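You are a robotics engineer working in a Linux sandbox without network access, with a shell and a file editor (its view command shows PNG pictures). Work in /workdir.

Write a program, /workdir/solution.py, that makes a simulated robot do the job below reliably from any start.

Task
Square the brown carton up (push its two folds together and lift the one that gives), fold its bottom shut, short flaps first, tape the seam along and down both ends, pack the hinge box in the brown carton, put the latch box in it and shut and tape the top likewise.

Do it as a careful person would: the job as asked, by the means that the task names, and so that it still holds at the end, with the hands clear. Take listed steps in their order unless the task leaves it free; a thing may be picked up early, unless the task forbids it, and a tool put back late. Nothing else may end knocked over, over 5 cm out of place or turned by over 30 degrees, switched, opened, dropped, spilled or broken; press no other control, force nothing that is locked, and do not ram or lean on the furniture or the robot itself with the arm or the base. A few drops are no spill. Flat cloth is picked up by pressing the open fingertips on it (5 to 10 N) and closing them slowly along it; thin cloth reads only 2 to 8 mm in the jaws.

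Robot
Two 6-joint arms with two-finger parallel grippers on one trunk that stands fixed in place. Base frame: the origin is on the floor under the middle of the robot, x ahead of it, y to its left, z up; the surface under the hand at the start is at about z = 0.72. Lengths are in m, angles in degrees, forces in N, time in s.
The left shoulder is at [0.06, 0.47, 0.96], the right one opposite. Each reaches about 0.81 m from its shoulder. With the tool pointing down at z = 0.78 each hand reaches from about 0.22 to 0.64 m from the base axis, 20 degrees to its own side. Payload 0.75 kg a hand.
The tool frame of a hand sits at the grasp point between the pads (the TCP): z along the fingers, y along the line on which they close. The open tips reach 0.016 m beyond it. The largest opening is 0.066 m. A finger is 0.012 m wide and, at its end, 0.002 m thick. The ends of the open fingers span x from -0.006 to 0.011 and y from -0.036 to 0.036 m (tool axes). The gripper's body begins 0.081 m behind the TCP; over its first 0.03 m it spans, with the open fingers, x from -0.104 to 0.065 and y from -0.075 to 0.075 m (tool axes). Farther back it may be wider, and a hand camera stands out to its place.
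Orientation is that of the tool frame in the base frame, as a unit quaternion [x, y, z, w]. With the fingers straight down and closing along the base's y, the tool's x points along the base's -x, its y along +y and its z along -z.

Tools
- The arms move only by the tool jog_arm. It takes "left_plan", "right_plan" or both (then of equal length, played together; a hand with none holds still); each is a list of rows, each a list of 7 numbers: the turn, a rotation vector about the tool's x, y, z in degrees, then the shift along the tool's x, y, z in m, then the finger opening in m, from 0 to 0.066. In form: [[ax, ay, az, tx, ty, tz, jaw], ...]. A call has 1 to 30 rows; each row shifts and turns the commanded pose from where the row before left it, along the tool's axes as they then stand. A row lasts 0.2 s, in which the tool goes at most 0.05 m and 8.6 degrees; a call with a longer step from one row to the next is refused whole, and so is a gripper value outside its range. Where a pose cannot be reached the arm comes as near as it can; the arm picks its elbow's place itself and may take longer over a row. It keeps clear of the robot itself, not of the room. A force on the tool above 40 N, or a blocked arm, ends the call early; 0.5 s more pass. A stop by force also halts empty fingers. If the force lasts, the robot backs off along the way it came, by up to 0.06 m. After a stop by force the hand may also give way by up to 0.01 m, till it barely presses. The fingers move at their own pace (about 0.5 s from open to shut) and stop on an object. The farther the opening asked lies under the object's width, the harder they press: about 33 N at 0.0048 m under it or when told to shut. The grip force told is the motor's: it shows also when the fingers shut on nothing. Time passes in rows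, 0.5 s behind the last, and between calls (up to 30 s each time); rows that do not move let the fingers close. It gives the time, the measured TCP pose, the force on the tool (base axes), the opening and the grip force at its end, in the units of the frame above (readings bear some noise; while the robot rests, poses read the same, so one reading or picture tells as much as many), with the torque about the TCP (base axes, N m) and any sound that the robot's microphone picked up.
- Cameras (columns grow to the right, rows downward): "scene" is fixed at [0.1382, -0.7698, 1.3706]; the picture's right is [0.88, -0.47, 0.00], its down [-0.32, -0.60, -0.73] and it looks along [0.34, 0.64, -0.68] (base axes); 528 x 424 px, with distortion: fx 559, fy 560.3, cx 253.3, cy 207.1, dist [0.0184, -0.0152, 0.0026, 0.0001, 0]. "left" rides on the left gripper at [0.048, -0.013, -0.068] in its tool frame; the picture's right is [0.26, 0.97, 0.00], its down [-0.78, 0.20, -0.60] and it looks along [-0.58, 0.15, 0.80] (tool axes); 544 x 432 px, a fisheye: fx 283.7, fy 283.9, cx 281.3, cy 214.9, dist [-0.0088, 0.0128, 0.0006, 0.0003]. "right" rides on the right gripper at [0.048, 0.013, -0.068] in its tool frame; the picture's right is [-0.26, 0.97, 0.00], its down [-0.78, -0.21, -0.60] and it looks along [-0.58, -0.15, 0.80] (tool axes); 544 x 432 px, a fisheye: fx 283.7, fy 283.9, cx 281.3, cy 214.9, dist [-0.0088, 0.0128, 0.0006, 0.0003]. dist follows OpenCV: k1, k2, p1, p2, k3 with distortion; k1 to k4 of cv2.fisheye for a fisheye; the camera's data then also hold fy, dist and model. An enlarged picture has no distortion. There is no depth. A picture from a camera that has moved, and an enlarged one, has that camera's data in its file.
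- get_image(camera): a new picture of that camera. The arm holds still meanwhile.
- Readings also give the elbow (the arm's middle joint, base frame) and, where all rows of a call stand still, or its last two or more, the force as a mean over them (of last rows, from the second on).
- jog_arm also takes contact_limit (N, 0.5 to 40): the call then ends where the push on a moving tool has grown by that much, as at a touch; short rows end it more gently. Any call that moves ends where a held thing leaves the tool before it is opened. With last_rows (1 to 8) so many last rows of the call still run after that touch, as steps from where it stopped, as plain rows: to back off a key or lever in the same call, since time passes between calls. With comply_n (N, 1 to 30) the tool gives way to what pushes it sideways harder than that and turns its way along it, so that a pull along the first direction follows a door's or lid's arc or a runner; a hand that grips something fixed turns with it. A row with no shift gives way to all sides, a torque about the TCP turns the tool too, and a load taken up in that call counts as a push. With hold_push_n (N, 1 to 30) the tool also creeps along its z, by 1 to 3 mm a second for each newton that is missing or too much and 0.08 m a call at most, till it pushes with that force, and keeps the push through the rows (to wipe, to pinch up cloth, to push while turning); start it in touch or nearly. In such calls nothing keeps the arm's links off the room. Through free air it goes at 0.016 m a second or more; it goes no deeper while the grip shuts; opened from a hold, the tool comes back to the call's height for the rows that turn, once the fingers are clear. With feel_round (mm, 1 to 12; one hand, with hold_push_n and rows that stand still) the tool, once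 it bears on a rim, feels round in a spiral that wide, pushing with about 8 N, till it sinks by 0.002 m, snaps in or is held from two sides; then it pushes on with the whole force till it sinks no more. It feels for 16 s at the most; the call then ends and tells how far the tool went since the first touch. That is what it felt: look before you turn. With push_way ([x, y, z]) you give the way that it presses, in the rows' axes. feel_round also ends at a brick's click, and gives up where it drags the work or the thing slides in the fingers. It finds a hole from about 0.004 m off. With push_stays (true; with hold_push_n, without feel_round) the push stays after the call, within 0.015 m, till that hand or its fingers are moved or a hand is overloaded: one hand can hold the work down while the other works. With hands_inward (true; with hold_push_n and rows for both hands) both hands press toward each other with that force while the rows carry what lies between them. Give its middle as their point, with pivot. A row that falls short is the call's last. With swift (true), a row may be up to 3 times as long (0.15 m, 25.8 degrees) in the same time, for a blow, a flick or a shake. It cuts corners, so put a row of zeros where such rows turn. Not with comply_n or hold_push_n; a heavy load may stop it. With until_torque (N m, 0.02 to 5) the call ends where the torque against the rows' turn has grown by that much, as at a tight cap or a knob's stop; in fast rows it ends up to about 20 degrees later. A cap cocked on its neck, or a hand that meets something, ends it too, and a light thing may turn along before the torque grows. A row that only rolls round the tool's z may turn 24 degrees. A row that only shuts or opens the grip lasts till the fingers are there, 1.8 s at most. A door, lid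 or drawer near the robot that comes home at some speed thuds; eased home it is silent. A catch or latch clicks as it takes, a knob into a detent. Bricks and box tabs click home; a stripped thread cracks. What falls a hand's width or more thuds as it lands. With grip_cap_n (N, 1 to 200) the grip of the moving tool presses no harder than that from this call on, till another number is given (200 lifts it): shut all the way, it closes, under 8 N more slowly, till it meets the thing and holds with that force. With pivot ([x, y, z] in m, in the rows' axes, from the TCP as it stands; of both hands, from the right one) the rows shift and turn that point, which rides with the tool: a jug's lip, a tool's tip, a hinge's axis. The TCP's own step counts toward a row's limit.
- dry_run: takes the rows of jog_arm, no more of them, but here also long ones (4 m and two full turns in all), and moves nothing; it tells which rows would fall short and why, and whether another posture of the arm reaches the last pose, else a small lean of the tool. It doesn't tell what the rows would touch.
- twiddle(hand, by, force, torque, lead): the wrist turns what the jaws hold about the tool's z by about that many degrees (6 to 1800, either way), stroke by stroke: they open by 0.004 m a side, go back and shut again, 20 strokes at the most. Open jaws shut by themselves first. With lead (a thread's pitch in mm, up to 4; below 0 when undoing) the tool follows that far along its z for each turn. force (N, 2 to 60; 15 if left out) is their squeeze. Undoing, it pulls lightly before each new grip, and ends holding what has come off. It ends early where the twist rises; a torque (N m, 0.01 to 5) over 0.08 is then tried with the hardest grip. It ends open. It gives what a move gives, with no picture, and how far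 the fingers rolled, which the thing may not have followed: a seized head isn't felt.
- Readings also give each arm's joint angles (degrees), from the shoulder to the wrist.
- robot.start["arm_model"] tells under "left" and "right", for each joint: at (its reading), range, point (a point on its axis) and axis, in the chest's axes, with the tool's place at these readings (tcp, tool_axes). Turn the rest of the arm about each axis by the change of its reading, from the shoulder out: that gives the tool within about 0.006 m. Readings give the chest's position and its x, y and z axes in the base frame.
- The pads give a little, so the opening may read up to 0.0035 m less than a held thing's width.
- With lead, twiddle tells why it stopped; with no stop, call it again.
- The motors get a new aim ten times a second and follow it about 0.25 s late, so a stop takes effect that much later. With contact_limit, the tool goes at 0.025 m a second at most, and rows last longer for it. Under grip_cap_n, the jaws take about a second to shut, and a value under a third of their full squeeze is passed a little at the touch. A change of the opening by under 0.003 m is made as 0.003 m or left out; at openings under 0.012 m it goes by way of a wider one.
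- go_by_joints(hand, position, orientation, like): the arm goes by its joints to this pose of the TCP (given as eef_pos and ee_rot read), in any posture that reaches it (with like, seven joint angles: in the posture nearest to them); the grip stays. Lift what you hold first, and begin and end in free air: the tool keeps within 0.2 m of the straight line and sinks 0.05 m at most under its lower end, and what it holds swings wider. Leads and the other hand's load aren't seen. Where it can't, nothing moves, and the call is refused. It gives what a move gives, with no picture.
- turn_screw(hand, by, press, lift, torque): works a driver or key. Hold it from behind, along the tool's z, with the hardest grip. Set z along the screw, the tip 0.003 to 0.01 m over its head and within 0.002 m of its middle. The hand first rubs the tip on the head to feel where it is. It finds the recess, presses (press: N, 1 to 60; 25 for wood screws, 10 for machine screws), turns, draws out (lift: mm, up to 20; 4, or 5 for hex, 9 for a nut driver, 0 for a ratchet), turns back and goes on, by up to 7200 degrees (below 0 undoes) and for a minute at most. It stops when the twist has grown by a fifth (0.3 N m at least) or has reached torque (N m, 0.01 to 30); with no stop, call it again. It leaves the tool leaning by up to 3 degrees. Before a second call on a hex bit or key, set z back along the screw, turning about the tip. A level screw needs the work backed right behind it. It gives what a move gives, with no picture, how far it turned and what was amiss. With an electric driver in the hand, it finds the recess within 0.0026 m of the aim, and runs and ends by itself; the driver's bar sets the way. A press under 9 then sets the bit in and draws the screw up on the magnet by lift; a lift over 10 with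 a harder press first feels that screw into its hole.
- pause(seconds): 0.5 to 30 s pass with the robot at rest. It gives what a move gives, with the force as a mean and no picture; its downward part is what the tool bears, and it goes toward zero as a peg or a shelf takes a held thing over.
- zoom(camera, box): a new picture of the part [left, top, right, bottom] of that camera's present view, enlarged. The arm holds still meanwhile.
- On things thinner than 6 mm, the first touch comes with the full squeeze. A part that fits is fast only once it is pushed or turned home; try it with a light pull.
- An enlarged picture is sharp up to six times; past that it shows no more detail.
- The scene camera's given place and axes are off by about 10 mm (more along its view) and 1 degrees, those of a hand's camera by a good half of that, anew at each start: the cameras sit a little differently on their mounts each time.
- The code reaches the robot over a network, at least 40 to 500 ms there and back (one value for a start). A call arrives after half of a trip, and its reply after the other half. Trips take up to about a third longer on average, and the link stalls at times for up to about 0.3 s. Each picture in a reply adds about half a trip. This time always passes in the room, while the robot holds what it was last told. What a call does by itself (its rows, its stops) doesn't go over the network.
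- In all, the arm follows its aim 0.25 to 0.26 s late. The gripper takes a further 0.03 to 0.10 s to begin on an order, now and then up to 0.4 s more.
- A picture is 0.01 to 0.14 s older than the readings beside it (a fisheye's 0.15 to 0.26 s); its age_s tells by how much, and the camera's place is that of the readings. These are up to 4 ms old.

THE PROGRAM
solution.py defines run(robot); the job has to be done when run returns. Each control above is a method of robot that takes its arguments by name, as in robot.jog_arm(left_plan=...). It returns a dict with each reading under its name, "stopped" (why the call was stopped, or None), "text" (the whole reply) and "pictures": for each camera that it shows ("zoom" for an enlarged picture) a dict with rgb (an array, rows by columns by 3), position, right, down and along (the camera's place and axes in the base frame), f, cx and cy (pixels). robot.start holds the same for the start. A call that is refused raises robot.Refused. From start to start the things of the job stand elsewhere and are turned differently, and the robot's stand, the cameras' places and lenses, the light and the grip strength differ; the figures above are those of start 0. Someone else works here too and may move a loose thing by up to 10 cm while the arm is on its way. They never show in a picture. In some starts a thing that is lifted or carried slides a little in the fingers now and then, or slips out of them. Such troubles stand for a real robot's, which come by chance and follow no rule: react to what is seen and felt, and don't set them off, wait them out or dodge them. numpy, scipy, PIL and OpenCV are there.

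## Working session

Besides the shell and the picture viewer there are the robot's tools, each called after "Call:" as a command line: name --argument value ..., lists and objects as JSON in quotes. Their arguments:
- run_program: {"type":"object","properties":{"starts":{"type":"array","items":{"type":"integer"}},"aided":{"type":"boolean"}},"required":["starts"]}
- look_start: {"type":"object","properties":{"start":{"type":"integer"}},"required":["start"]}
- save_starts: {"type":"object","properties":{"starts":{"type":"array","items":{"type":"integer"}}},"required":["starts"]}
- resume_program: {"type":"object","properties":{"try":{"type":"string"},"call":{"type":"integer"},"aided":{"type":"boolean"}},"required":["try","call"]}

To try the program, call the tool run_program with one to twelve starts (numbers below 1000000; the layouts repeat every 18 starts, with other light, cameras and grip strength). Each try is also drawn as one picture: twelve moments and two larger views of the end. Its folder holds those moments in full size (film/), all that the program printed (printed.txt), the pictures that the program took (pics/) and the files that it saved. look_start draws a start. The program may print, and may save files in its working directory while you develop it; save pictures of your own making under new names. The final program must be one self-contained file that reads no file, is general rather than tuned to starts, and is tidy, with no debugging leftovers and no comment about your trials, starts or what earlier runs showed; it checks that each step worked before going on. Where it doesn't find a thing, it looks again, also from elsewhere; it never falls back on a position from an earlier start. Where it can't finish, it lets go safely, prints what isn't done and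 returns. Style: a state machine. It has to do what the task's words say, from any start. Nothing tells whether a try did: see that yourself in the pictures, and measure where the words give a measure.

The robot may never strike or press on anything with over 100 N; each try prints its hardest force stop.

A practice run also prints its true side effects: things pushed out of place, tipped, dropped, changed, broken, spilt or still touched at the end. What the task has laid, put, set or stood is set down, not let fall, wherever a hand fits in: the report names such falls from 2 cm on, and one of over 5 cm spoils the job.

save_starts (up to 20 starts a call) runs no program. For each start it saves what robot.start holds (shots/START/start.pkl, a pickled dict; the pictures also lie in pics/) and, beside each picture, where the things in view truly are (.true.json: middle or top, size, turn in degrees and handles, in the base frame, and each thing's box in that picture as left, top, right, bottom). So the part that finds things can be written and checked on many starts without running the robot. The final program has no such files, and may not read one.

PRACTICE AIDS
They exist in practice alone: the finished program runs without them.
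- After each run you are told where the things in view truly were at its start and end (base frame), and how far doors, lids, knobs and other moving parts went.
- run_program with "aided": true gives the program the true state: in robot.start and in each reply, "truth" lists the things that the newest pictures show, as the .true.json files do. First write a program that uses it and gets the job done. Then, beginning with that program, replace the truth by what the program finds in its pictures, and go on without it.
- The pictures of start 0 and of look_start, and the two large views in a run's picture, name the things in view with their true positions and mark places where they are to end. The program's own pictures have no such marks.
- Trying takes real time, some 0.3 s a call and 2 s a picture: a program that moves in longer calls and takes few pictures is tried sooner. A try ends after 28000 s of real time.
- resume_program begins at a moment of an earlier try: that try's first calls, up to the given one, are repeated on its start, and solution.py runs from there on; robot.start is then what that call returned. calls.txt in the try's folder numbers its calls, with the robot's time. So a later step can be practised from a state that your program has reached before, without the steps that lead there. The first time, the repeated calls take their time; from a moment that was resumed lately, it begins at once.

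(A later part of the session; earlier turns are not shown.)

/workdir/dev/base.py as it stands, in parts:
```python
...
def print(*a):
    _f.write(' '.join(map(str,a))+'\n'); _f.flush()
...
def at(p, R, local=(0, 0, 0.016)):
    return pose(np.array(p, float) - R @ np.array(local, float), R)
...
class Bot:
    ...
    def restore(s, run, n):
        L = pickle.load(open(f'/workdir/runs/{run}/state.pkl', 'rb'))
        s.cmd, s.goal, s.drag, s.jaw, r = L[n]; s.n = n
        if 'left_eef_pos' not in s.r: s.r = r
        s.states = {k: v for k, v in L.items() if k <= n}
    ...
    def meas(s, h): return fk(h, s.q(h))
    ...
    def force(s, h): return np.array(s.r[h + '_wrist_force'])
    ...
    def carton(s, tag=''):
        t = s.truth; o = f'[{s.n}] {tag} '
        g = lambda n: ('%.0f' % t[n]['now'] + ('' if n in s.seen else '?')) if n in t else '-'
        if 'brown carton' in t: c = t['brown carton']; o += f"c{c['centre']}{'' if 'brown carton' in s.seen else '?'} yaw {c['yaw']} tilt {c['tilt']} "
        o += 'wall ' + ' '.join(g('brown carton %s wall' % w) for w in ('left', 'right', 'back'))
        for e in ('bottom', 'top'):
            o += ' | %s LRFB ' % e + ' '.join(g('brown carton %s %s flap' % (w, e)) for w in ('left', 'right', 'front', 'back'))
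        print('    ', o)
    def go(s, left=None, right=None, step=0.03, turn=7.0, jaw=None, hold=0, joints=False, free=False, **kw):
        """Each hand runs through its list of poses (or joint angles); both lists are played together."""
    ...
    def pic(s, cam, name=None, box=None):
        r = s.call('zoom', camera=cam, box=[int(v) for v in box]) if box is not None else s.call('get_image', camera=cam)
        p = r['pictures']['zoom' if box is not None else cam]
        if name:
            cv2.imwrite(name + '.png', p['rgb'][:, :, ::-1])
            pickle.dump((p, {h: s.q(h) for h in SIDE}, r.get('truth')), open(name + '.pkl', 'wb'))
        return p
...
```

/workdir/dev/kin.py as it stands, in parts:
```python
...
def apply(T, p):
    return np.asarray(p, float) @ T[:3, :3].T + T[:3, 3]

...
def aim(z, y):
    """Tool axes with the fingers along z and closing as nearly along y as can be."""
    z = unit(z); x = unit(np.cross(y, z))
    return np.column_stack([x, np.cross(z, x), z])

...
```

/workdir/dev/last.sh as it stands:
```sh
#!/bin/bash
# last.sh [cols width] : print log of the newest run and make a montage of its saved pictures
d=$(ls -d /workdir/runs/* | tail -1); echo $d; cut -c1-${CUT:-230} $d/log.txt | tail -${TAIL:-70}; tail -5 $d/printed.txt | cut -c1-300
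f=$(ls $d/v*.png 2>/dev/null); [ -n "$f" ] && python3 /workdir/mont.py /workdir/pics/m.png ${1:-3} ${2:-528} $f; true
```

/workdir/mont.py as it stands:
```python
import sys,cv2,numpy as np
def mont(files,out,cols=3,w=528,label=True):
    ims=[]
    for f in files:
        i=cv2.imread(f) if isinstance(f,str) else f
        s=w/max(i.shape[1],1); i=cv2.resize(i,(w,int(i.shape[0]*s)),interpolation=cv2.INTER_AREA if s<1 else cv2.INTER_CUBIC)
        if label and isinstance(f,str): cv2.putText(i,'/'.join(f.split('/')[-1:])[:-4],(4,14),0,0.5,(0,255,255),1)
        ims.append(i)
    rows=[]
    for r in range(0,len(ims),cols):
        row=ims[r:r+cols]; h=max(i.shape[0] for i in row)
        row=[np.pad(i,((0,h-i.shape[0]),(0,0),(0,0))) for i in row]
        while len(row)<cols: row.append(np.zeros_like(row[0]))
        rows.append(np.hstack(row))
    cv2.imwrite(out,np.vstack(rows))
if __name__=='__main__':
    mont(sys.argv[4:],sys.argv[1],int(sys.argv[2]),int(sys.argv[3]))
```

Call:
resume_program --try "010_start0" --call 4 --aided true

```text
start 0: the program ran to its end; ended at 79 s after 33 calls; force stops 0; side effects: pk carton is still touched; pk carton right is still touched; pk carton back is still touched; picture: runs/011_start0/film.png
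truly, at the start (base frame, m): brown carton middle [0.32, -0.135, 0.722], turned -90.0 degrees; hinge box middle [0.394, 0.201, 0.734], turned -170.0 degrees; brown carton inside top [0.28, -0.135, 0.798], turned -90.0 degrees; latch box middle [0.444, 0.1, 0.737], turned 175.0 degrees; brown carton left wall middle [0.32, -0.1, 0.728], turned to 2.0 degrees (shut 90.0, open 0.0); brown carton left top flap middle [0.4, -0.1, 0.728], turned to 0.0 degrees (shut 90.0, open 0.0); brown carton left bottom flap middle [0.24, -0.1, 0.728], turned to 0.0 degrees (shut 90.0, open 0.0); brown carton front top flap middle [0.404, -0.135, 0.722], turned to 0.0 degrees (shut 90.0, open 0.0); brown carton front bottom flap middle [0.236, -0.135, 0.722], turned to 0.0 degrees (shut 90.0, open 0.0); brown carton back wall middle [0.32, -0.285, 0.731], turned to 178.0 degrees (shut 90.0, open 0.0); brown carton back top flap middle [0.404, -0.285, 0.731], turned to 0.0 degrees (shut 90.0, open 0.0); brown carton back bottom flap middle [0.236, -0.285, 0.731], turned to 0.0 degrees (shut 90.0, open 0.0); brown carton right wall middle [0.32, -0.32, 0.724], turned to 2.0 degrees (shut 90.0, open 0.0); brown carton right top flap middle [0.4, -0.32, 0.724], turned to -0.0 degrees (shut 90.0, open 0.0); brown carton right bottom flap middle [0.24, -0.32, 0.724], turned to -0.0 degrees (shut 90.0, open 0.0); leaflet middle [0.699, -0.21, 0.853], turned -90.0 degrees
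truly, at the end (base frame, m): brown carton middle [0.336, -0.128, 0.726], turned -89.0 degrees; hinge box middle [0.394, 0.201, 0.734], turned -170.0 degrees; brown carton inside top [0.295, -0.126, 0.802], turned -89.0 degrees; latch box middle [0.444, 0.1, 0.737], turned 175.0 degrees; brown carton left wall middle [0.336, -0.093, 0.732], turned to 2.0 degrees (shut 90.0, open 0.0); brown carton right wall middle [0.338, -0.313, 0.734], turned to 2.0 degrees (shut 90.0, open 0.0); brown carton right bottom flap middle [0.258, -0.314, 0.733], turned to 0.3 degrees (shut 90.0, open 0.0); brown carton left bottom flap middle [0.256, -0.094, 0.731], turned to -0.1 degrees (shut 90.0, open 0.0); brown carton back wall middle [0.337, -0.278, 0.739], turned to 178.0 degrees (shut 90.0, open 0.0); brown carton left top flap middle [0.416, -0.092, 0.733], turned to 0.0 degrees (shut 90.0, open 0.0); brown carton back bottom flap middle [0.253, -0.278, 0.738], turned to 0.1 degrees (shut 90.0, open 0.0); brown carton front bottom flap middle [0.252, -0.129, 0.725], turned to 0.5 degrees (shut 90.0, open 0.0); brown carton back top flap middle [0.421, -0.277, 0.74], turned to 0.0 degrees (shut 90.0, open 0.0); red tape gun middle [0.355, -0.556, 0.749], turned 10.0 degrees; leaflet middle [0.699, -0.21, 0.853], turned -90.0 degrees
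truly, parts that move: brown carton left wall turns from 90 (shut) to 0 (open) degrees: 2 at the start, 2 to 2 on the way, 2 at the end; brown carton left top flap turns from 90 (shut) to 0 (open) degrees: 0 at the start, 0 to 0 on the way, 0 at the end; brown carton left bottom flap turns from 90 (shut) to 0 (open) degrees: 0 at the start, -0.1 to 0.1 on the way, -0.1 at the end; brown carton front top flap turns from 90 (shut) to 0 (open) degrees: 0 at the start, 0 to 0.3 on the way, 0.3 at the end; brown carton front bottom flap turns from 90 (shut) to 0 (open) degrees: 0 at the start, 0 to 0.5 on the way, 0.5 at the end; brown carton back wall turns from 90 (shut) to 0 (open) degrees: 178 at the start, 178 to 178 on the way, 178 at the end; brown carton back top flap turns from 90 (shut) to 0 (open) degrees: 0 at the start, 0 to 0 on the way, 0 at the end; brown carton back bottom flap turns from 90 (shut) to 0 (open) degrees: 0 at the start, 0 to 0.1 on the way, 0.1 at the end
```

```bash
/workdir/dev/last.sh 3 480
```

```text
/workdir/runs/011_start0
0.7225 12 [ 0.3194 -0.3892  0.7193] [  1.9 -14.2  -2.5] [2.0, 2.0, 178.0] [0.321, -0.129, 0.723]
0.7225 28 [ 0.3207 -0.3878  0.7192] [ -4.1 -31.7   9.6] [2.0, 2.0, 178.0] [0.323, -0.127, 0.723]
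lift [ 0.3232 -0.3855  0.7232] [  0.3 -28.7  -8.2] [2.0, 2.0, 178.0] [0.326, -0.125, 0.725]
0.725 12 [ 0.3154 -0.387   0.7215] [  0.9 -16.4   1.2] [2.0, 2.0, 178.0] [0.328, -0.126, 0.723]
0.725 28 [ 0.319  -0.385   0.7191] [ -1.6 -32.   -1.8] [2.0, 2.0, 178.0] [0.33, -0.124, 0.724]
lift [ 0.3218 -0.3841  0.7249] [ -1.4 -30.6  -9.2] [2.0, 2.0, 178.0] [0.331, -0.124, 0.726]
0.727 12 [ 0.3136 -0.3863  0.7222] [  5.4 -14.3   0.2] [2.0, 2.0, 178.0] [0.329, -0.126, 0.723]
0.727 28 [ 0.3164 -0.3853  0.7217] [  0.  -30.7  -0.6] [2.0, 2.0, 178.0] [0.33, -0.125, 0.724]
lift [ 0.3197 -0.385   0.7273] [  0.8 -32.2  -8.1] [2.0, 2.0, 178.0] [0.331, -0.125, 0.725]
0.729 12 [ 0.3163 -0.3867  0.7253] [  2.3 -15.5  -3.6] [2.0, 2.0, 178.0] [0.336, -0.127, 0.723]
0.729 28 [ 0.319  -0.3853  0.7238] [ -1.2 -31.6  -0.7] [2.0, 2.0, 178.0] [0.337, -0.126, 0.722]
lift [ 0.3218 -0.3844  0.7294] [  0.  -32.9  -8.2] [2.0, 2.0, 178.0] [0.338, -0.125, 0.724]
0.731 12 [ 0.3186 -0.3916  0.7268] [ -0.5 -12.9  -1.8] [2.0, 2.0, 178.0] [0.332, -0.131, 0.723]
0.731 28 [ 0.3223 -0.3861  0.7246] [ -4.3 -32.1  -0.8] [2.0, 2.0, 178.0] [0.337, -0.126, 0.723]
lift [ 0.3248 -0.3852  0.7298] [  0.4 -32.2  -7.6] [2.0, 2.0, 178.0] [0.339, -0.125, 0.724]
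     [37]  c[0.336, -0.128, 0.726] yaw -89.0 tilt 2 wall 2 2 178 | bottom LRFB -0 0 0 0 | top LRFB 0 0? 0? 0
```

```bash
cd /workdir && cat dev/kin.py && cat dev/base.py && cat dev/e3.py && cat dev/mk.sh dev/last.sh
```

```text
import math
import numpy as np
from scipy.spatial.transform import Rotation as Rot

def unit(v):
    v = np.asarray(v, float)
    return v / np.linalg.norm(v)

def rot(axis, deg):
    return Rot.from_rotvec(unit(axis) * np.radians(deg)).as_matrix()

def rx(d):
    c, s = math.cos(math.radians(d)), math.sin(math.radians(d))
    return np.array([[1, 0, 0], [0, c, -s], [0, s, c]])

def ry(d):
    c, s = math.cos(math.radians(d)), math.sin(math.radians(d))
    return np.array([[c, 0, s], [0, 1, 0], [-s, 0, c]])

def rz(d):
    c, s = math.cos(math.radians(d)), math.sin(math.radians(d))
    return np.array([[c, -s, 0], [s, c, 0], [0, 0, 1]])

def pose(p, R=np.eye(3)):
    T = np.eye(4); T[:3, :3] = R; T[:3, 3] = p
    return T

def inv(T):
    return pose(-T[:3, :3].T @ T[:3, 3], T[:3, :3].T)

def apply(T, p):
    return np.asarray(p, float) @ T[:3, :3].T + T[:3, 3]

def rotvec(R):
    return Rot.from_matrix(R).as_rotvec(degrees=True)

def aim(z, y):
    """Tool axes with the fingers along z and closing as nearly along y as can be."""
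    z = unit(z); x = unit(np.cross(y, z))
    return np.column_stack([x, np.cross(z, x), z])

DOWN = aim([0, 0, -1], [0, 1, 0])
SIDE = {'left': 1, 'right': -1}
LIM = np.array([[-175, 175], [-104, 70], [2, 178], [-175, 175], [-105, 126], [-175, 175]], float)
UPPER, FORE, HAND, KNEE = 0.30594, 0.3, 0.1997, 11.31
TOOL0 = np.array([[0, 0, 1], [0, 1, 0], [-1, 0, 0]], float)

def chain(hand, q):
    """Frames after each of the six joints, and the tool pose."""
    s = SIDE[hand]
    T = pose([0.06, 0.47 * s, 0.96], rz(-s * q[0])); F = [T]
    T = T @ pose([0, 0, 0], ry(q[1])); F.append(T)
    T = T @ pose([0.06, 0, 0.3], ry(q[2] - 90)); F.append(T)
    T = T @ pose([0.2, 0, 0], rx(-s * q[3])); F.append(T)
    T = T @ pose([0.1, 0, 0], ry(q[4])); F.append(T)
    T = T @ pose([0.1047, 0, 0], rx(-s * q[5])); F.append(T)
    return F, T @ pose([HAND - 0.1047, 0, 0], TOOL0)

def fk(hand, q):
    return chain(hand, q)[1]

def wrap(a):
    return (a + 180.0) % 360.0 - 180.0

def ik(hand, T, near=None):
    """Joint angles (elbow up) for a tool pose, with the wrist as near as can be to the given angles."""
    s = SIDE[hand]
    w = T[:3, 3] - HAND * T[:3, 2] - [0.06, 0.47 * s, 0.96]
    head = np.degrees(np.arctan2(w[1], w[0])); r = np.hypot(w[0], w[1]); d = np.linalg.norm(w)
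    if d > UPPER + FORE - 1e-4: return None
    a = np.degrees(np.arccos((UPPER**2 + d * d - FORE**2) / (2 * UPPER * d)))
    b = np.degrees(np.arccos((UPPER**2 + FORE**2 - d * d) / (2 * UPPER * FORE)))
    q2 = np.degrees(np.arctan2(r, w[2])) - a - KNEE
    q3 = 180 - b + KNEE
    M = (rz(head) @ ry(q2 + q3 - 90)).T @ T[:3, :3] @ TOOL0.T
    a5 = np.degrees(np.arccos(np.clip(M[0, 0], -1, 1)))
    a4 = np.degrees(np.arctan2(M[1, 0], -M[2, 0])); a6 = np.degrees(np.arctan2(M[0, 1], M[0, 2]))
    q = np.array([-s * head, q2, q3, -s * a4, a5, -s * a6])
    if near is None: return q
    both = [near + wrap(v - near) for v in (q, q * [1, 1, 1, 1, -1, 1] + [0, 0, 0, 180, 0, 180])]
    return min(both, key=lambda v: np.abs(v - near).sum())
import pickle, cv2, json
np.set_printoptions(precision=4, suppress=True, linewidth=160)
_f=open('log.txt','a')
def print(*a):
    _f.write(' '.join(map(str,a))+'\n'); _f.flush()
LAG = np.array([0.14, 0.87, 0.52, 0.22, 0.27, 0.25])
def at(p, R, local=(0, 0, 0.016)):
    return pose(np.array(p, float) - R @ np.array(local, float), R)
def shift(T, d): return pose(T[:3, 3] + d, T[:3, :3])
def blend(a, b, t):
    w = Rot.from_matrix(a[:3, :3].T @ b[:3, :3]).as_rotvec()
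    return pose(a[:3, 3] + (b[:3, 3] - a[:3, 3]) * t, a[:3, :3] @ Rot.from_rotvec(w * t).as_matrix())
def apart(a, b):
    return np.linalg.norm(b[:3, 3] - a[:3, 3]), np.linalg.norm(rotvec(a[:3, :3].T @ b[:3, :3]))
class Bot:
    def __init__(s, robot, off=None):
        s.robot = robot; s.r = robot.start; s.log = []; s.n = 0
        s.off = {h: np.array(off[h]) if off else np.zeros(6) for h in SIDE}
        s.cmd = {h: s.read(h) for h in SIDE}
        s.goal = {h: s.q(h) for h in SIDE}
        s.drag = {h: np.zeros(6) for h in SIDE}
        s.jaw = {h: s.r[h + '_finger_gap'] for h in SIDE}
        s.truth = {}; s.note(s.r)
    def restore(s, run, n):
        L = pickle.load(open(f'/workdir/runs/{run}/state.pkl', 'rb'))
        s.cmd, s.goal, s.drag, s.jaw, r = L[n]; s.n = n
        if 'left_eef_pos' not in s.r: s.r = r
        s.states = {k: v for k, v in L.items() if k <= n}
    states = {}
    def keep(s):
        s.states[s.n] = pickle.loads(pickle.dumps((s.cmd, s.goal, s.drag, s.jaw, {k: v for k, v in s.r.items() if k not in ('pictures', 'truth')})))
        pickle.dump(s.states, open('state.pkl', 'wb'))
    def note(s, r):
        s.seen = set()
        for t in r.get('truth', []) or []: s.truth[t['name']] = t; s.seen.add(t['name'])
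    def call(s, name, **kw):
        r = getattr(s.robot, name)(**kw); s.n += 1
        s.log.append((name, kw, {k: v for k, v in r.items() if k != 'pictures'}, {h: s.cmd[h].copy() for h in SIDE}))
        if 'left_eef_pos' in r: s.r = r
        s.note(r); s.keep()
        return r
    def dump(s): pickle.dump(s.log, open('log.pkl', 'wb'))
    def read(s, h): return pose(s.r[h + '_eef_pos'], Rot.from_quat(s.r[h + '_ee_rot']).as_matrix())
    def q(s, h): return ik(h, s.read(h), np.delete(s.r[h + '_joint angles'], 2)) + s.off[h]
    def meas(s, h): return fk(h, s.q(h))
    def aim(s, h): return fk(h, s.goal[h])
    def force(s, h): return np.array(s.r[h + '_wrist_force'])
    def show(s, tag, hands=('left', 'right')):
        for h in hands:
            M = s.meas(h); C = s.aim(h)
            print(f"[{s.n}] {tag} {h[0]} p{M[:3,3]} d{np.round((M[:3,3]-C[:3,3])*1000,1)} dr{np.round(rotvec(M[:3,:3]@C[:3,:3].T),1)} F{s.force(h)} T{s.r[h+'_ft_torque']} gap {s.r[h+'_finger_gap']} g {s.r[h+'_grasp_force']} q{s.q(h).round(0)}", (s.r['stopped'] or '')[:90])
        extra = [l for l in s.r['text'].split('\n') if not l.startswith(('clock', 'left_', 'right_', 'chest', 'right joints', 'left joints', 'stops so far', 'stopped in'))]
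        if extra: print('    ', extra)
    def carton(s, tag=''):
        t = s.truth; o = f'[{s.n}] {tag} '
        g = lambda n: ('%.0f' % t[n]['now'] + ('' if n in s.seen else '?')) if n in t else '-'
        if 'brown carton' in t: c = t['brown carton']; o += f"c{c['centre']}{'' if 'brown carton' in s.seen else '?'} yaw {c['yaw']} tilt {c['tilt']} "
        o += 'wall ' + ' '.join(g('brown carton %s wall' % w) for w in ('left', 'right', 'back'))
        for e in ('bottom', 'top'):
            o += ' | %s LRFB ' % e + ' '.join(g('brown carton %s %s flap' % (w, e)) for w in ('left', 'right', 'front', 'back'))
        print('    ', o)
    def go(s, left=None, right=None, step=0.03, turn=7.0, jaw=None, hold=0, joints=False, free=False, **kw):
        """Each hand runs through its list of poses (or joint angles); both lists are played together."""
        paths = {h: ([p] if isinstance(p, np.ndarray) else list(p)) for h, p in (('left', left), ('right', right)) if p is not None}
        if jaw:
            for h in jaw: paths.setdefault(h, [s.goal[h]])
            s.jaw.update(jaw)
        seq = {h: [s.goal[h]] for h in paths}
        for i in range(max(len(p) for p in paths.values())):
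            way = {}
            for h, p in paths.items():
                a, b = seq[h][-1], p[min(i, len(p) - 1)]
                if b.ndim == 2 and joints: b = ik(h, b, a)
                if b.ndim == 1: way[h] = lambda t, h=h, a=a, b=b: a + (b - a) * t
                else: way[h] = lambda t, h=h, a=fk(h, a), b=b: ik(h, blend(a, b, t), seq[h][-1])
            k = 1
            for h in way:
                P = [fk(h, way[h](t)) for t in np.linspace(0, 1, 7)]
                d = np.array([apart(a, b) for a, b in zip(P, P[1:])]).max(0) * 6
                k = max(k, int(np.ceil(max(d[0] / step, d[1] / turn) - 1e-6)))
            for j in range(1, k + 1):
                for h in way: seq[h].append(way[h](j / k))
        for h in seq:
            seq[h] += [seq[h][-1]] * hold
            Q = np.array(seq[h])
            if (Q < LIM[:, 0]).any() or (Q > LIM[:, 1]).any(): print('!! limit', h, Q.min(0).round(), Q.max(0).round())
        m = len(next(iter(seq.values()))) - 1
        for i in range(0, m, 30):
            plan = {}
            for h, Q in seq.items():
                rows = []
                for a, b in zip(Q[i:i + 30], Q[i + 1:i + 31]):
                    s.drag[h] = np.clip(s.drag[h] + (b - a) / 0.25, -1, 1)
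                    C = fk(h, b - s.off[h] + LAG * s.drag[h])
                    d, w = apart(s.cmd[h], C); C = blend(s.cmd[h], C, min(1, 0.049 / max(d, 1e-9), 8.5 / max(w, 1e-9)))
                    D = inv(s.cmd[h]) @ C; s.cmd[h] = C; s.goal[h] = b
                    rows.append([*map(float, rotvec(D[:3, :3])), *map(float, D[:3, 3]), float(s.jaw[h])])
                plan[h + '_plan'] = rows
            r = s.call('jog_arm', **plan, **kw)
            if r['stopped']:
                for h in seq: s.cmd[h] = s.read(h); s.goal[h] = s.q(h); s.drag[h] = np.zeros(6)
                break
        if 'hold_push_n' in kw or 'comply_n' in kw:
            for h in seq: s.goal[h] = s.q(h); s.cmd[h] = fk(h, s.goal[h] - s.off[h] + LAG * s.drag[h])
        elif free and not r['stopped']:
            for h in seq: s.cmd[h] = blend(s.cmd[h], fk(h, s.q(h) - s.off[h] + LAG * s.drag[h]), 0.6)
        s.keep()
        return r
    def pic(s, cam, name=None, box=None):
        r = s.call('zoom', camera=cam, box=[int(v) for v in box]) if box is not None else s.call('get_image', camera=cam)
        p = r['pictures']['zoom' if box is not None else cam]
        if name:
            cv2.imwrite(name + '.png', p['rgb'][:, :, ::-1])
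            pickle.dump((p, {h: s.q(h) for h in SIDE}, r.get('truth')), open(name + '.pkl', 'wb'))
        return p
OFF0={'left':[0.55,0.76,-0.96,-2.36,1.49,-1.82],'right':[1.22,-0.01,0.62,-3.03,-1.77,-5.37]}
def run(robot):
    b = Bot(robot,OFF0); b.restore('010_start0',4); x=0.32
    RR=aim([0,0.6,-1],[0,1,0.6]); way=list(map(float,RR.T@[0,1,0]))
    ang=lambda: [b.truth['brown carton %s wall'%w]['now'] for w in('left','right','back')]
    for z in (0.7225,0.725,0.727,0.729,0.731):
        b.go(right=[at([x,-0.41,0.74],RR),at([x,-0.41,z],RR)],step=0.006,free=True)
        b.go(right=at([x,-0.391,z],RR),step=0.004)
        for f in (12,28):
            b.go(right=b.goal['right'],hold=10,hold_push_n=f,push_way=way); print(z,f,apply(b.meas('right'),[0,0,0.016]),b.force('right'),ang(),b.truth['brown carton']['centre'])
        if ang()[0]>6: break
        b.go(right=shift(b.aim('right'),[0,0,0.004]),step=0.001,hold=4,hold_push_n=28,push_way=way);  print('lift',apply(b.meas('right'),[0,0,0.016]),b.force('right'),ang(),b.truth['brown carton']['centre'])
        if ang()[0]>6: break
        b.go(right=shift(b.aim('right'),[0,-0.025,0]),step=0.005,free=True)
    b.pic('left','v2'); b.pic('right','v3')
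    b.pic('scene','v5'); b.carton()
#!/bin/bash
# mk.sh exp.py : build solution.py from the library and one experiment
cd /workdir/dev; cat kin.py base.py "$@" > ../solution.py; python3 -m py_compile ../solution.py
#!/bin/bash
# last.sh [cols width] : print log of the newest run and make a montage of its saved pictures
d=$(ls -d /workdir/runs/* | tail -1); echo $d; cut -c1-${CUT:-230} $d/log.txt | tail -${TAIL:-70}; tail -5 $d/printed.txt | cut -c1-300
f=$(ls $d/v*.png 2>/dev/null); [ -n "$f" ] && python3 /workdir/mont.py /workdir/pics/m.png ${1:-3} ${2:-528} $f; true
```

View /workdir/start0/pics/000_scene.png

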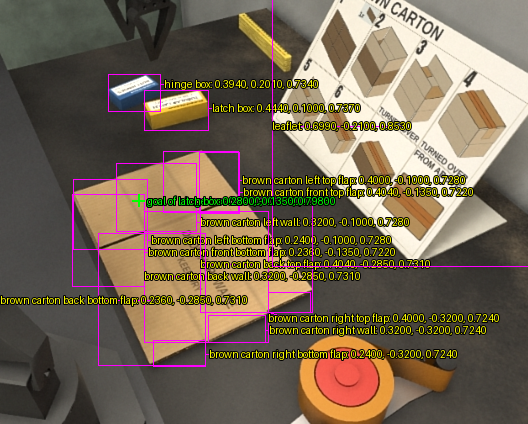

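```bash
cd /workdir && cat runs/011_start0/log.txt | cut -c1-220; cat runs/010_start0/log.txt | cut -c1-260 | head -40; cat dev/e2.py; cat runs/010_start0/calls.txt | cut -c1-150 | head
```

```text
0.7225 12 [ 0.3194 -0.3892  0.7193] [  1.9 -14.2  -2.5] [2.0, 2.0, 178.0] [0.321, -0.129, 0.723]
0.7225 28 [ 0.3207 -0.3878  0.7192] [ -4.1 -31.7   9.6] [2.0, 2.0, 178.0] [0.323, -0.127, 0.723]
lift [ 0.3232 -0.3855  0.7232] [  0.3 -28.7  -8.2] [2.0, 2.0, 178.0] [0.326, -0.125, 0.725]
0.725 12 [ 0.3154 -0.387   0.7215] [  0.9 -16.4   1.2] [2.0, 2.0, 178.0] [0.328, -0.126, 0.723]
0.725 28 [ 0.319  -0.385   0.7191] [ -1.6 -32.   -1.8] [2.0, 2.0, 178.0] [0.33, -0.124, 0.724]
lift [ 0.3218 -0.3841  0.7249] [ -1.4 -30.6  -9.2] [2.0, 2.0, 178.0] [0.331, -0.124, 0.726]
0.727 12 [ 0.3136 -0.3863  0.7222] [  5.4 -14.3   0.2] [2.0, 2.0, 178.0] [0.329, -0.126, 0.723]
0.727 28 [ 0.3164 -0.3853  0.7217] [  0.  -30.7  -0.6] [2.0, 2.0, 178.0] [0.33, -0.125, 0.724]
lift [ 0.3197 -0.385   0.7273] [  0.8 -32.2  -8.1] [2.0, 2.0, 178.0] [0.331, -0.125, 0.725]
0.729 12 [ 0.3163 -0.3867  0.7253] [  2.3 -15.5  -3.6] [2.0, 2.0, 178.0] [0.336, -0.127, 0.723]
0.729 28 [ 0.319  -0.3853  0.7238] [ -1.2 -31.6  -0.7] [2.0, 2.0, 178.0] [0.337, -0.126, 0.722]
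lift [ 0.3218 -0.3844  0.7294] [  0.  -32.9  -8.2] [2.0, 2.0, 178.0] [0.338, -0.125, 0.724]
0.731 12 [ 0.3186 -0.3916  0.7268] [ -0.5 -12.9  -1.8] [2.0, 2.0, 178.0] [0.332, -0.131, 0.723]
0.731 28 [ 0.3223 -0.3861  0.7246] [ -4.3 -32.1  -0.8] [2.0, 2.0, 178.0] [0.337, -0.126, 0.723]
lift [ 0.3248 -0.3852  0.7298] [  0.4 -32.2  -7.6] [2.0, 2.0, 178.0] [0.339, -0.125, 0.724]
     [37]  c[0.336, -0.128, 0.726] yaw -89.0 tilt 2 wall 2 2 178 | bottom LRFB -0 0 0 0 | top LRFB 0 0? 0? 0
[1] high l p[0.3203 0.0024 0.8624] d[0.3 2.1 0.2] dr[ 0.5  0.  -0.4] F[ 1.1 -0.9  4.4] T[0.07, 0.18, -0.21] gap 0.0 g 25.9 q[ 52.  27. 100.  53.  30.  10.] 
[1] high r p[ 0.3187 -0.4079  0.8635] d[-1.3  2.1 -2.5] dr[0.5 0.2 0.2] F[0.  1.2 4. ] T[-0.1, 0.22, 0.04] gap 0.0 g 26.2 q[ 13.  -3. 135.   1.  48.  12.] 
[2] low l p[ 0.3211 -0.0048  0.7537] d[ 1.1 -0.1  1.5] dr[-0.4  0.   0.1] F[-4.7  7.5  5.7] T[-0.11, 0.18, -0.25] gap 0.0 g 25.3 q[ 53.  42.  99.  82.  23. -21.] 
[2] low r p[ 0.3184 -0.4093  0.7567] d[-1.6  0.7  0.7] dr[0.6 0.4 0.1] F[2.1 0.5 5.8] T[-0.07, 0.24, 0.03] gap 0.0 g 26.3 q[ 13.  17. 139.   2.  24.  11.] 
[3] low l p[ 0.3206 -0.0053  0.7383] d[ 0.6 -0.6  0.1] dr[-0.4 -0.1  0.2] F[-4.6  7.2  6.3] T[-0.13, 0.17, -0.24] gap 0.0 g 26.0 q[ 53.  45.  99.  86.  23. -25.] 
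[3] low r p[ 0.3173 -0.4109  0.739 ] d[-2.7 -0.9 -1. ] dr[ 0.   0.3 -0.4] F[-5.8 -1.2  5.7] T[-0.03, 0.29, -0.01] gap 0.0 g 25.9 q[ 13.  20. 139.   0.  21.  13.] 
[4] touch l p[ 0.3216 -0.0081  0.7315] d[0. 0. 0.] dr[0. 0. 0.] F[-6.2 10.6 11.7] T[-0.08, 0.13, -0.05] gap 0.0 g 25.5 q[ 53.  46.  98.  87.  23. -26.] 
[5] in l p[ 0.3217 -0.0081  0.7315] d[ 0.1 -0.1 -0. ] dr[ 0. -0.  0.] F[-4.1  9.2 11.1] T[-0.07, 0.18, -0.15] gap 0.0 g 25.5 q[ 53.  46.  98.  87.  23. -26.] 
[5] in r p[ 0.3234 -0.394   0.7407] d[ 3.4 -2.   0.7] dr[ 0.3 -0.3 -0.5] F[-6.2 -6.   6.1] T[0.05, -0.23, 0.02] gap 0.0 g 25.6 q[ 16.  21. 138.   0.  21.  16.] 
     [5]  c[0.321, -0.13, 0.722] yaw -90.0 tilt 0 wall 2 2 178 | bottom LRFB 0 -0 0 0 | top LRFB 0 -0 0 0
[6] push l p[ 0.322  -0.0083  0.7315] d[ 0.4 -0.3 -0. ] dr[0. 0. 0.] F[-3.5  9.3  9.7] T[-0.1, 0.19, -0.16] gap 0.0 g 26.0 q[ 53.  46.  98.  87.  23. -26.] 
[6] push r p[ 0.3233 -0.394   0.7406] d[0. 0. 0.] dr[0. 0. 0.] F[-5.4 -7.6  6.9] T[0.02, -0.15, -0.02] gap 0.0 g 25.9 q[ 16.  21. 138.   0.  21.  16.] 
     [6]  c[0.321, -0.13, 0.722] yaw -90.0 tilt 0 wall 2 2 178 | bottom LRFB 0 -0 0 0 | top LRFB 0 -0 0 0
[7] lift8 r p[ 0.3231 -0.3927  0.7447] d[0. 0. 0.] dr[0. 0. 0.] F[  3.  -10.   -9.2] T[0.02, -0.14, 0.0] gap 0.0 g 25.6 q[ 17.  20. 137.  -1.  23.  18.] 
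     [7]  c[0.322, -0.129, 0.723] yaw -91.0 tilt 1 wall 2 2 178 | bottom LRFB 0 -0 0 0 | top LRFB 0 -0 0 0
2.0
[8] lift12 r p[ 0.3211 -0.3914  0.7495] d[0. 0. 0.] dr[0. 0. 0.] F[  0.7 -15.6  -9.5] T[0.01, -0.16, -0.01] gap 0.0 g 25.7 q[ 17.  19. 137.  -1.  25.  19.] 
     [8]  c[0.322, -0.129, 0.725] yaw -91.0 tilt 1 wall 2 2 178 | bottom LRFB 0 -0 0 0 | top LRFB 0 -0 0 0
2.0
[9] lift16 r p[ 0.3204 -0.3903  0.7546] d[0. 0. 0.] dr[0. 0. 0.] F[ -1.2 -19.4  -7.5] T[-0.08, -0.15, 0.07] gap 0.0 g 24.9 q[ 18.  18. 137.  -2.  26.  19.] 
     [9]  c[0.322, -0.128, 0.726] yaw -91.0 tilt 2 wall 2 2 178 | bottom LRFB 0 -0 0 0 | top LRFB 0 -0 0 0
2.0
[10] lift20 r p[ 0.3206 -0.3897  0.7608] d[0. 0. 0.] dr[0. 0. 0.] F[ -0.4 -23.4  -7.8] T[-0.09, -0.1, 0.03] gap 0.0 g 25.7 q[ 18.  17. 137.  -2.  28.  20.] 
     [10]  c[0.322, -0.128, 0.728] yaw -91.0 tilt 3 wall 2 2 178 | bottom LRFB 0 -0 0 0 | top LRFB 0 -0 0 0
2.0
[11] lift25 r p[ 0.3219 -0.3884  0.7663] d[0. 0. 0.] dr[0. 0. 0.] F[  0.6 -29.   -6.5] T[-0.11, 0.02, -0.08] gap 0.0 g 25.9 q[ 18.  16. 136.  -2.  29.  21.] 
     [11]  c[0.323, -0.127, 0.73] yaw -91.0 tilt 4 wall 2 2 178 | bottom LRFB 0 -0 0 0 | top LRFB 0 -0 0 0
2.0
     [14]  c[0.323, -0.127, 0.73] yaw -91.0 tilt 4 wall 2 2 178 | bottom LRFB 0 -0 0 0 | top LRFB 0 -0 0? 0
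def run(robot):
    b = Bot(robot,OFF0)
    RL=aim([0,-0.85,-1],[0,1,-0.85]); RR=aim([0,0.0,-1],[0,1,0.0])
    x=0.32
    b.go(left=at([x,-0.01,0.85],RL),right=at([x,-0.41,0.85],RR),jaw={'left':0.0,'right':0.0},free=True); b.show('high')
    b.go(left=at([x,-0.015,0.74],RL),right=at([x,-0.41,0.74],RR),step=0.02,free=True); b.show('low')
    b.go(left=at([x,-0.015,0.726],RL),right=at([x,-0.41,0.724],RR),step=0.004); b.show('low')
    b.go(left=b.goal['left'],hold=6,hold_push_n=4,push_way=list(map(float,RL.T@[0,0,-1]))); b.show('touch',['left'])
    b.go(right=at([x,-0.392,0.724],RR),step=0.004); b.show('in'); b.carton()
    way=list(map(float,RR.T@[0,1,0]))
    b.go(right=b.goal['right'],hold=8,hold_push_n=5,push_way=way); b.show('push'); b.carton()
    for f in (8,12,16,20,25):
        b.go(right=shift(b.aim('right'),[0,0,0.006]),step=0.001,hold_push_n=f,push_way=way); b.show('lift%d'%f,['right']); b.carton(); print(b.truth['brown carton left wall']['now'])
        if b.truth['brown carton left wall']['now']>6: break
    b.pic('left','v2'); b.pic('right','v3')
    b.pic('scene','v5'); b.carton()
1 2.8 s jog_arm
2 4.8 s jog_arm
3 6.5 s jog_arm
4 8.6 s jog_arm
5 10.3 s jog_arm
6 12.8 s jog_arm
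7 14.9 s jog_arm
8 17.0 s jog_arm
9 19.1 s jog_arm
10 21.2 s jog_arm
```

```bash
cd /workdir/dev && cat > e4.py <<'EOF'
OFF0={'left':[0.55,0.76,-0.96,-2.36,1.49,-1.82],'right':[1.22,-0.01,0.62,-3.03,-1.77,-5.37]}
def run(robot):
    b = Bot(robot,OFF0); b.restore('010_start0',4); x=0.32
    RR=aim([0,0.8,-1],[0,1,0.8])
    ang=lambda: [b.truth['brown carton %s wall'%w]['now'] for w in('left','right','back')]
    tip=lambda h: apply(b.meas(h),[0,0,0.016])
    b.go(right=[at([x,-0.41,0.74],RR),at([x,-0.41,0.726],RR)],step=0.006,free=True)
    b.go(right=b.goal['right'],hold=6,hold_push_n=4,push_way=list(map(float,RR.T@[0,0,-1])))
    z0=tip('right')[2]; print('table',tip('right'),tip('left'))
    y0=-0.400
    for dz in (0.0065,0.0045,0.008):
        g=np.array([x,y0-0.004,z0+dz])
        b.go(right=[at(g+[0,0,0.004],RR)],step=0.004,free=True)
        for i in range(30):
            e=np.array([x,0,z0+dz])-tip('right'); 
            g+= [0.4*e[0],0.002 if b.force('right')[1]>-8 else 0.0012,0.5*e[2]]
            r=b.go(right=at(g,RR),hold=1)
            print(dz,i,tip('right')-[0,0,z0],tip('left'),b.force('right'),ang(),b.truth['brown carton']['centre'],r['stopped'] or '')
            if ang()[0]>6 or r['stopped'] or b.force('right')[1]<-34: break
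        if ang()[0]>6: break
        b.pic('right','v%d'%(dz*1e4))
        y0=tip('right')[1]-0.008
        b.go(right=at([x,y0-0.004,z0+dz],RR),step=0.004)
    b.pic('left','v2'); b.pic('right','v3')
    b.pic('scene','v5'); b.carton()
EOF
./mk.sh e4.py
```

```text
(no output)
```

Call:
resume_program --try "010_start0" --call 4 --aided true

```text
start 0: the program ran to its end; ended at 123 s after 104 calls; force stops 0; side effects: none; picture: runs/012_start0/film.png
truly, at the start (base frame, m): brown carton middle [0.32, -0.135, 0.722], turned -90.0 degrees; hinge box middle [0.394, 0.201, 0.734], turned -170.0 degrees; brown carton inside top [0.28, -0.135, 0.798], turned -90.0 degrees; latch box middle [0.444, 0.1, 0.737], turned 175.0 degrees; brown carton left wall middle [0.32, -0.1, 0.728], turned to 2.0 degrees (shut 90.0, open 0.0); brown carton left top flap middle [0.4, -0.1, 0.728], turned to 0.0 degrees (shut 90.0, open 0.0); brown carton left bottom flap middle [0.24, -0.1, 0.728], turned to 0.0 degrees (shut 90.0, open 0.0); brown carton front top flap middle [0.404, -0.135, 0.722], turned to 0.0 degrees (shut 90.0, open 0.0); brown carton front bottom flap middle [0.236, -0.135, 0.722], turned to 0.0 degrees (shut 90.0, open 0.0); brown carton back wall middle [0.32, -0.285, 0.731], turned to 178.0 degrees (shut 90.0, open 0.0); brown carton back top flap middle [0.404, -0.285, 0.731], turned to 0.0 degrees (shut 90.0, open 0.0); brown carton back bottom flap middle [0.236, -0.285, 0.731], turned to 0.0 degrees (shut 90.0, open 0.0); brown carton right wall middle [0.32, -0.32, 0.724], turned to 2.0 degrees (shut 90.0, open 0.0); brown carton right top flap middle [0.4, -0.32, 0.724], turned to -0.0 degrees (shut 90.0, open 0.0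); brown carton right bottom flap middle [0.24, -0.32, 0.724], turned to -0.0 degrees (shut 90.0, open 0.0); leaflet middle [0.699, -0.21, 0.853], turned -90.0 degrees
truly, at the end (base frame, m): brown carton middle [0.322, -0.133, 0.722], turned -91.0 degrees; hinge box middle [0.394, 0.201, 0.734], turned -170.0 degrees; brown carton inside top [0.282, -0.132, 0.798], turned -91.0 degrees; latch box middle [0.444, 0.1, 0.737], turned 175.0 degrees; brown carton back wall middle [0.319, -0.283, 0.731], turned to 178.0 degrees (shut 90.0, open 0.0); brown carton right wall middle [0.318, -0.318, 0.724], turned to 2.0 degrees (shut 90.0, open 0.0); brown carton back top flap middle [0.403, -0.285, 0.731], turned to 0.0 degrees (shut 90.0, open 0.0); brown carton left wall middle [0.323, -0.098, 0.728], turned to 2.0 degrees (shut 90.0, open 0.0); brown carton back bottom flap middle [0.235, -0.281, 0.731], turned to 0.0 degrees (shut 90.0, open 0.0); brown carton right top flap middle [0.398, -0.32, 0.724], turned to 0.0 degrees (shut 90.0, open 0.0); brown carton right bottom flap middle [0.238, -0.317, 0.724], turned to -0.0 degrees (shut 90.0, open 0.0); brown carton left bottom flap middle [0.243, -0.097, 0.728], turned to 0.0 degrees (shut 90.0, open 0.0); brown carton left top flap middle [0.403, -0.1, 0.728], turned to 0.0 degrees (shut 90.0, open 0.0); brown carton front bottom flap middle [0.238, -0.132, 0.722], turned to -0.0 degrees (shut 90.0, open 0.0); red tape gun middle [0.361, -0.557, 0.749], turned 9.0 degrees; leaflet middle [0.699, -0.21, 0.853], turned -90.0 degrees
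truly, parts that move: brown carton left wall turns from 90 (shut) to 0 (open) degrees: 2 at the start, 2 to 2 on the way, 2 at the end; brown carton left top flap turns from 90 (shut) to 0 (open) degrees: 0 at the start, 0 to 0 on the way, 0 at the end; brown carton left bottom flap turns from 90 (shut) to 0 (open) degrees: 0 at the start, 0 to 0 on the way, 0 at the end; brown carton front top flap turns from 90 (shut) to 0 (open) degrees: 0 at the start, 0 to 0 on the way, -0 at the end; brown carton front bottom flap turns from 90 (shut) to 0 (open) degrees: 0 at the start, 0 to 0 on the way, -0 at the end; brown carton back wall turns from 90 (shut) to 0 (open) degrees: 178 at the start, 178 to 178 on the way, 178 at the end; brown carton back top flap turns from 90 (shut) to 0 (open) degrees: 0 at the start, 0 to 0 on the way, 0 at the end; brown carton back bottom flap turns from 90 (shut) to 0 (open) degrees: 0 at the start, 0 to 0 on the way, 0 at the end
```

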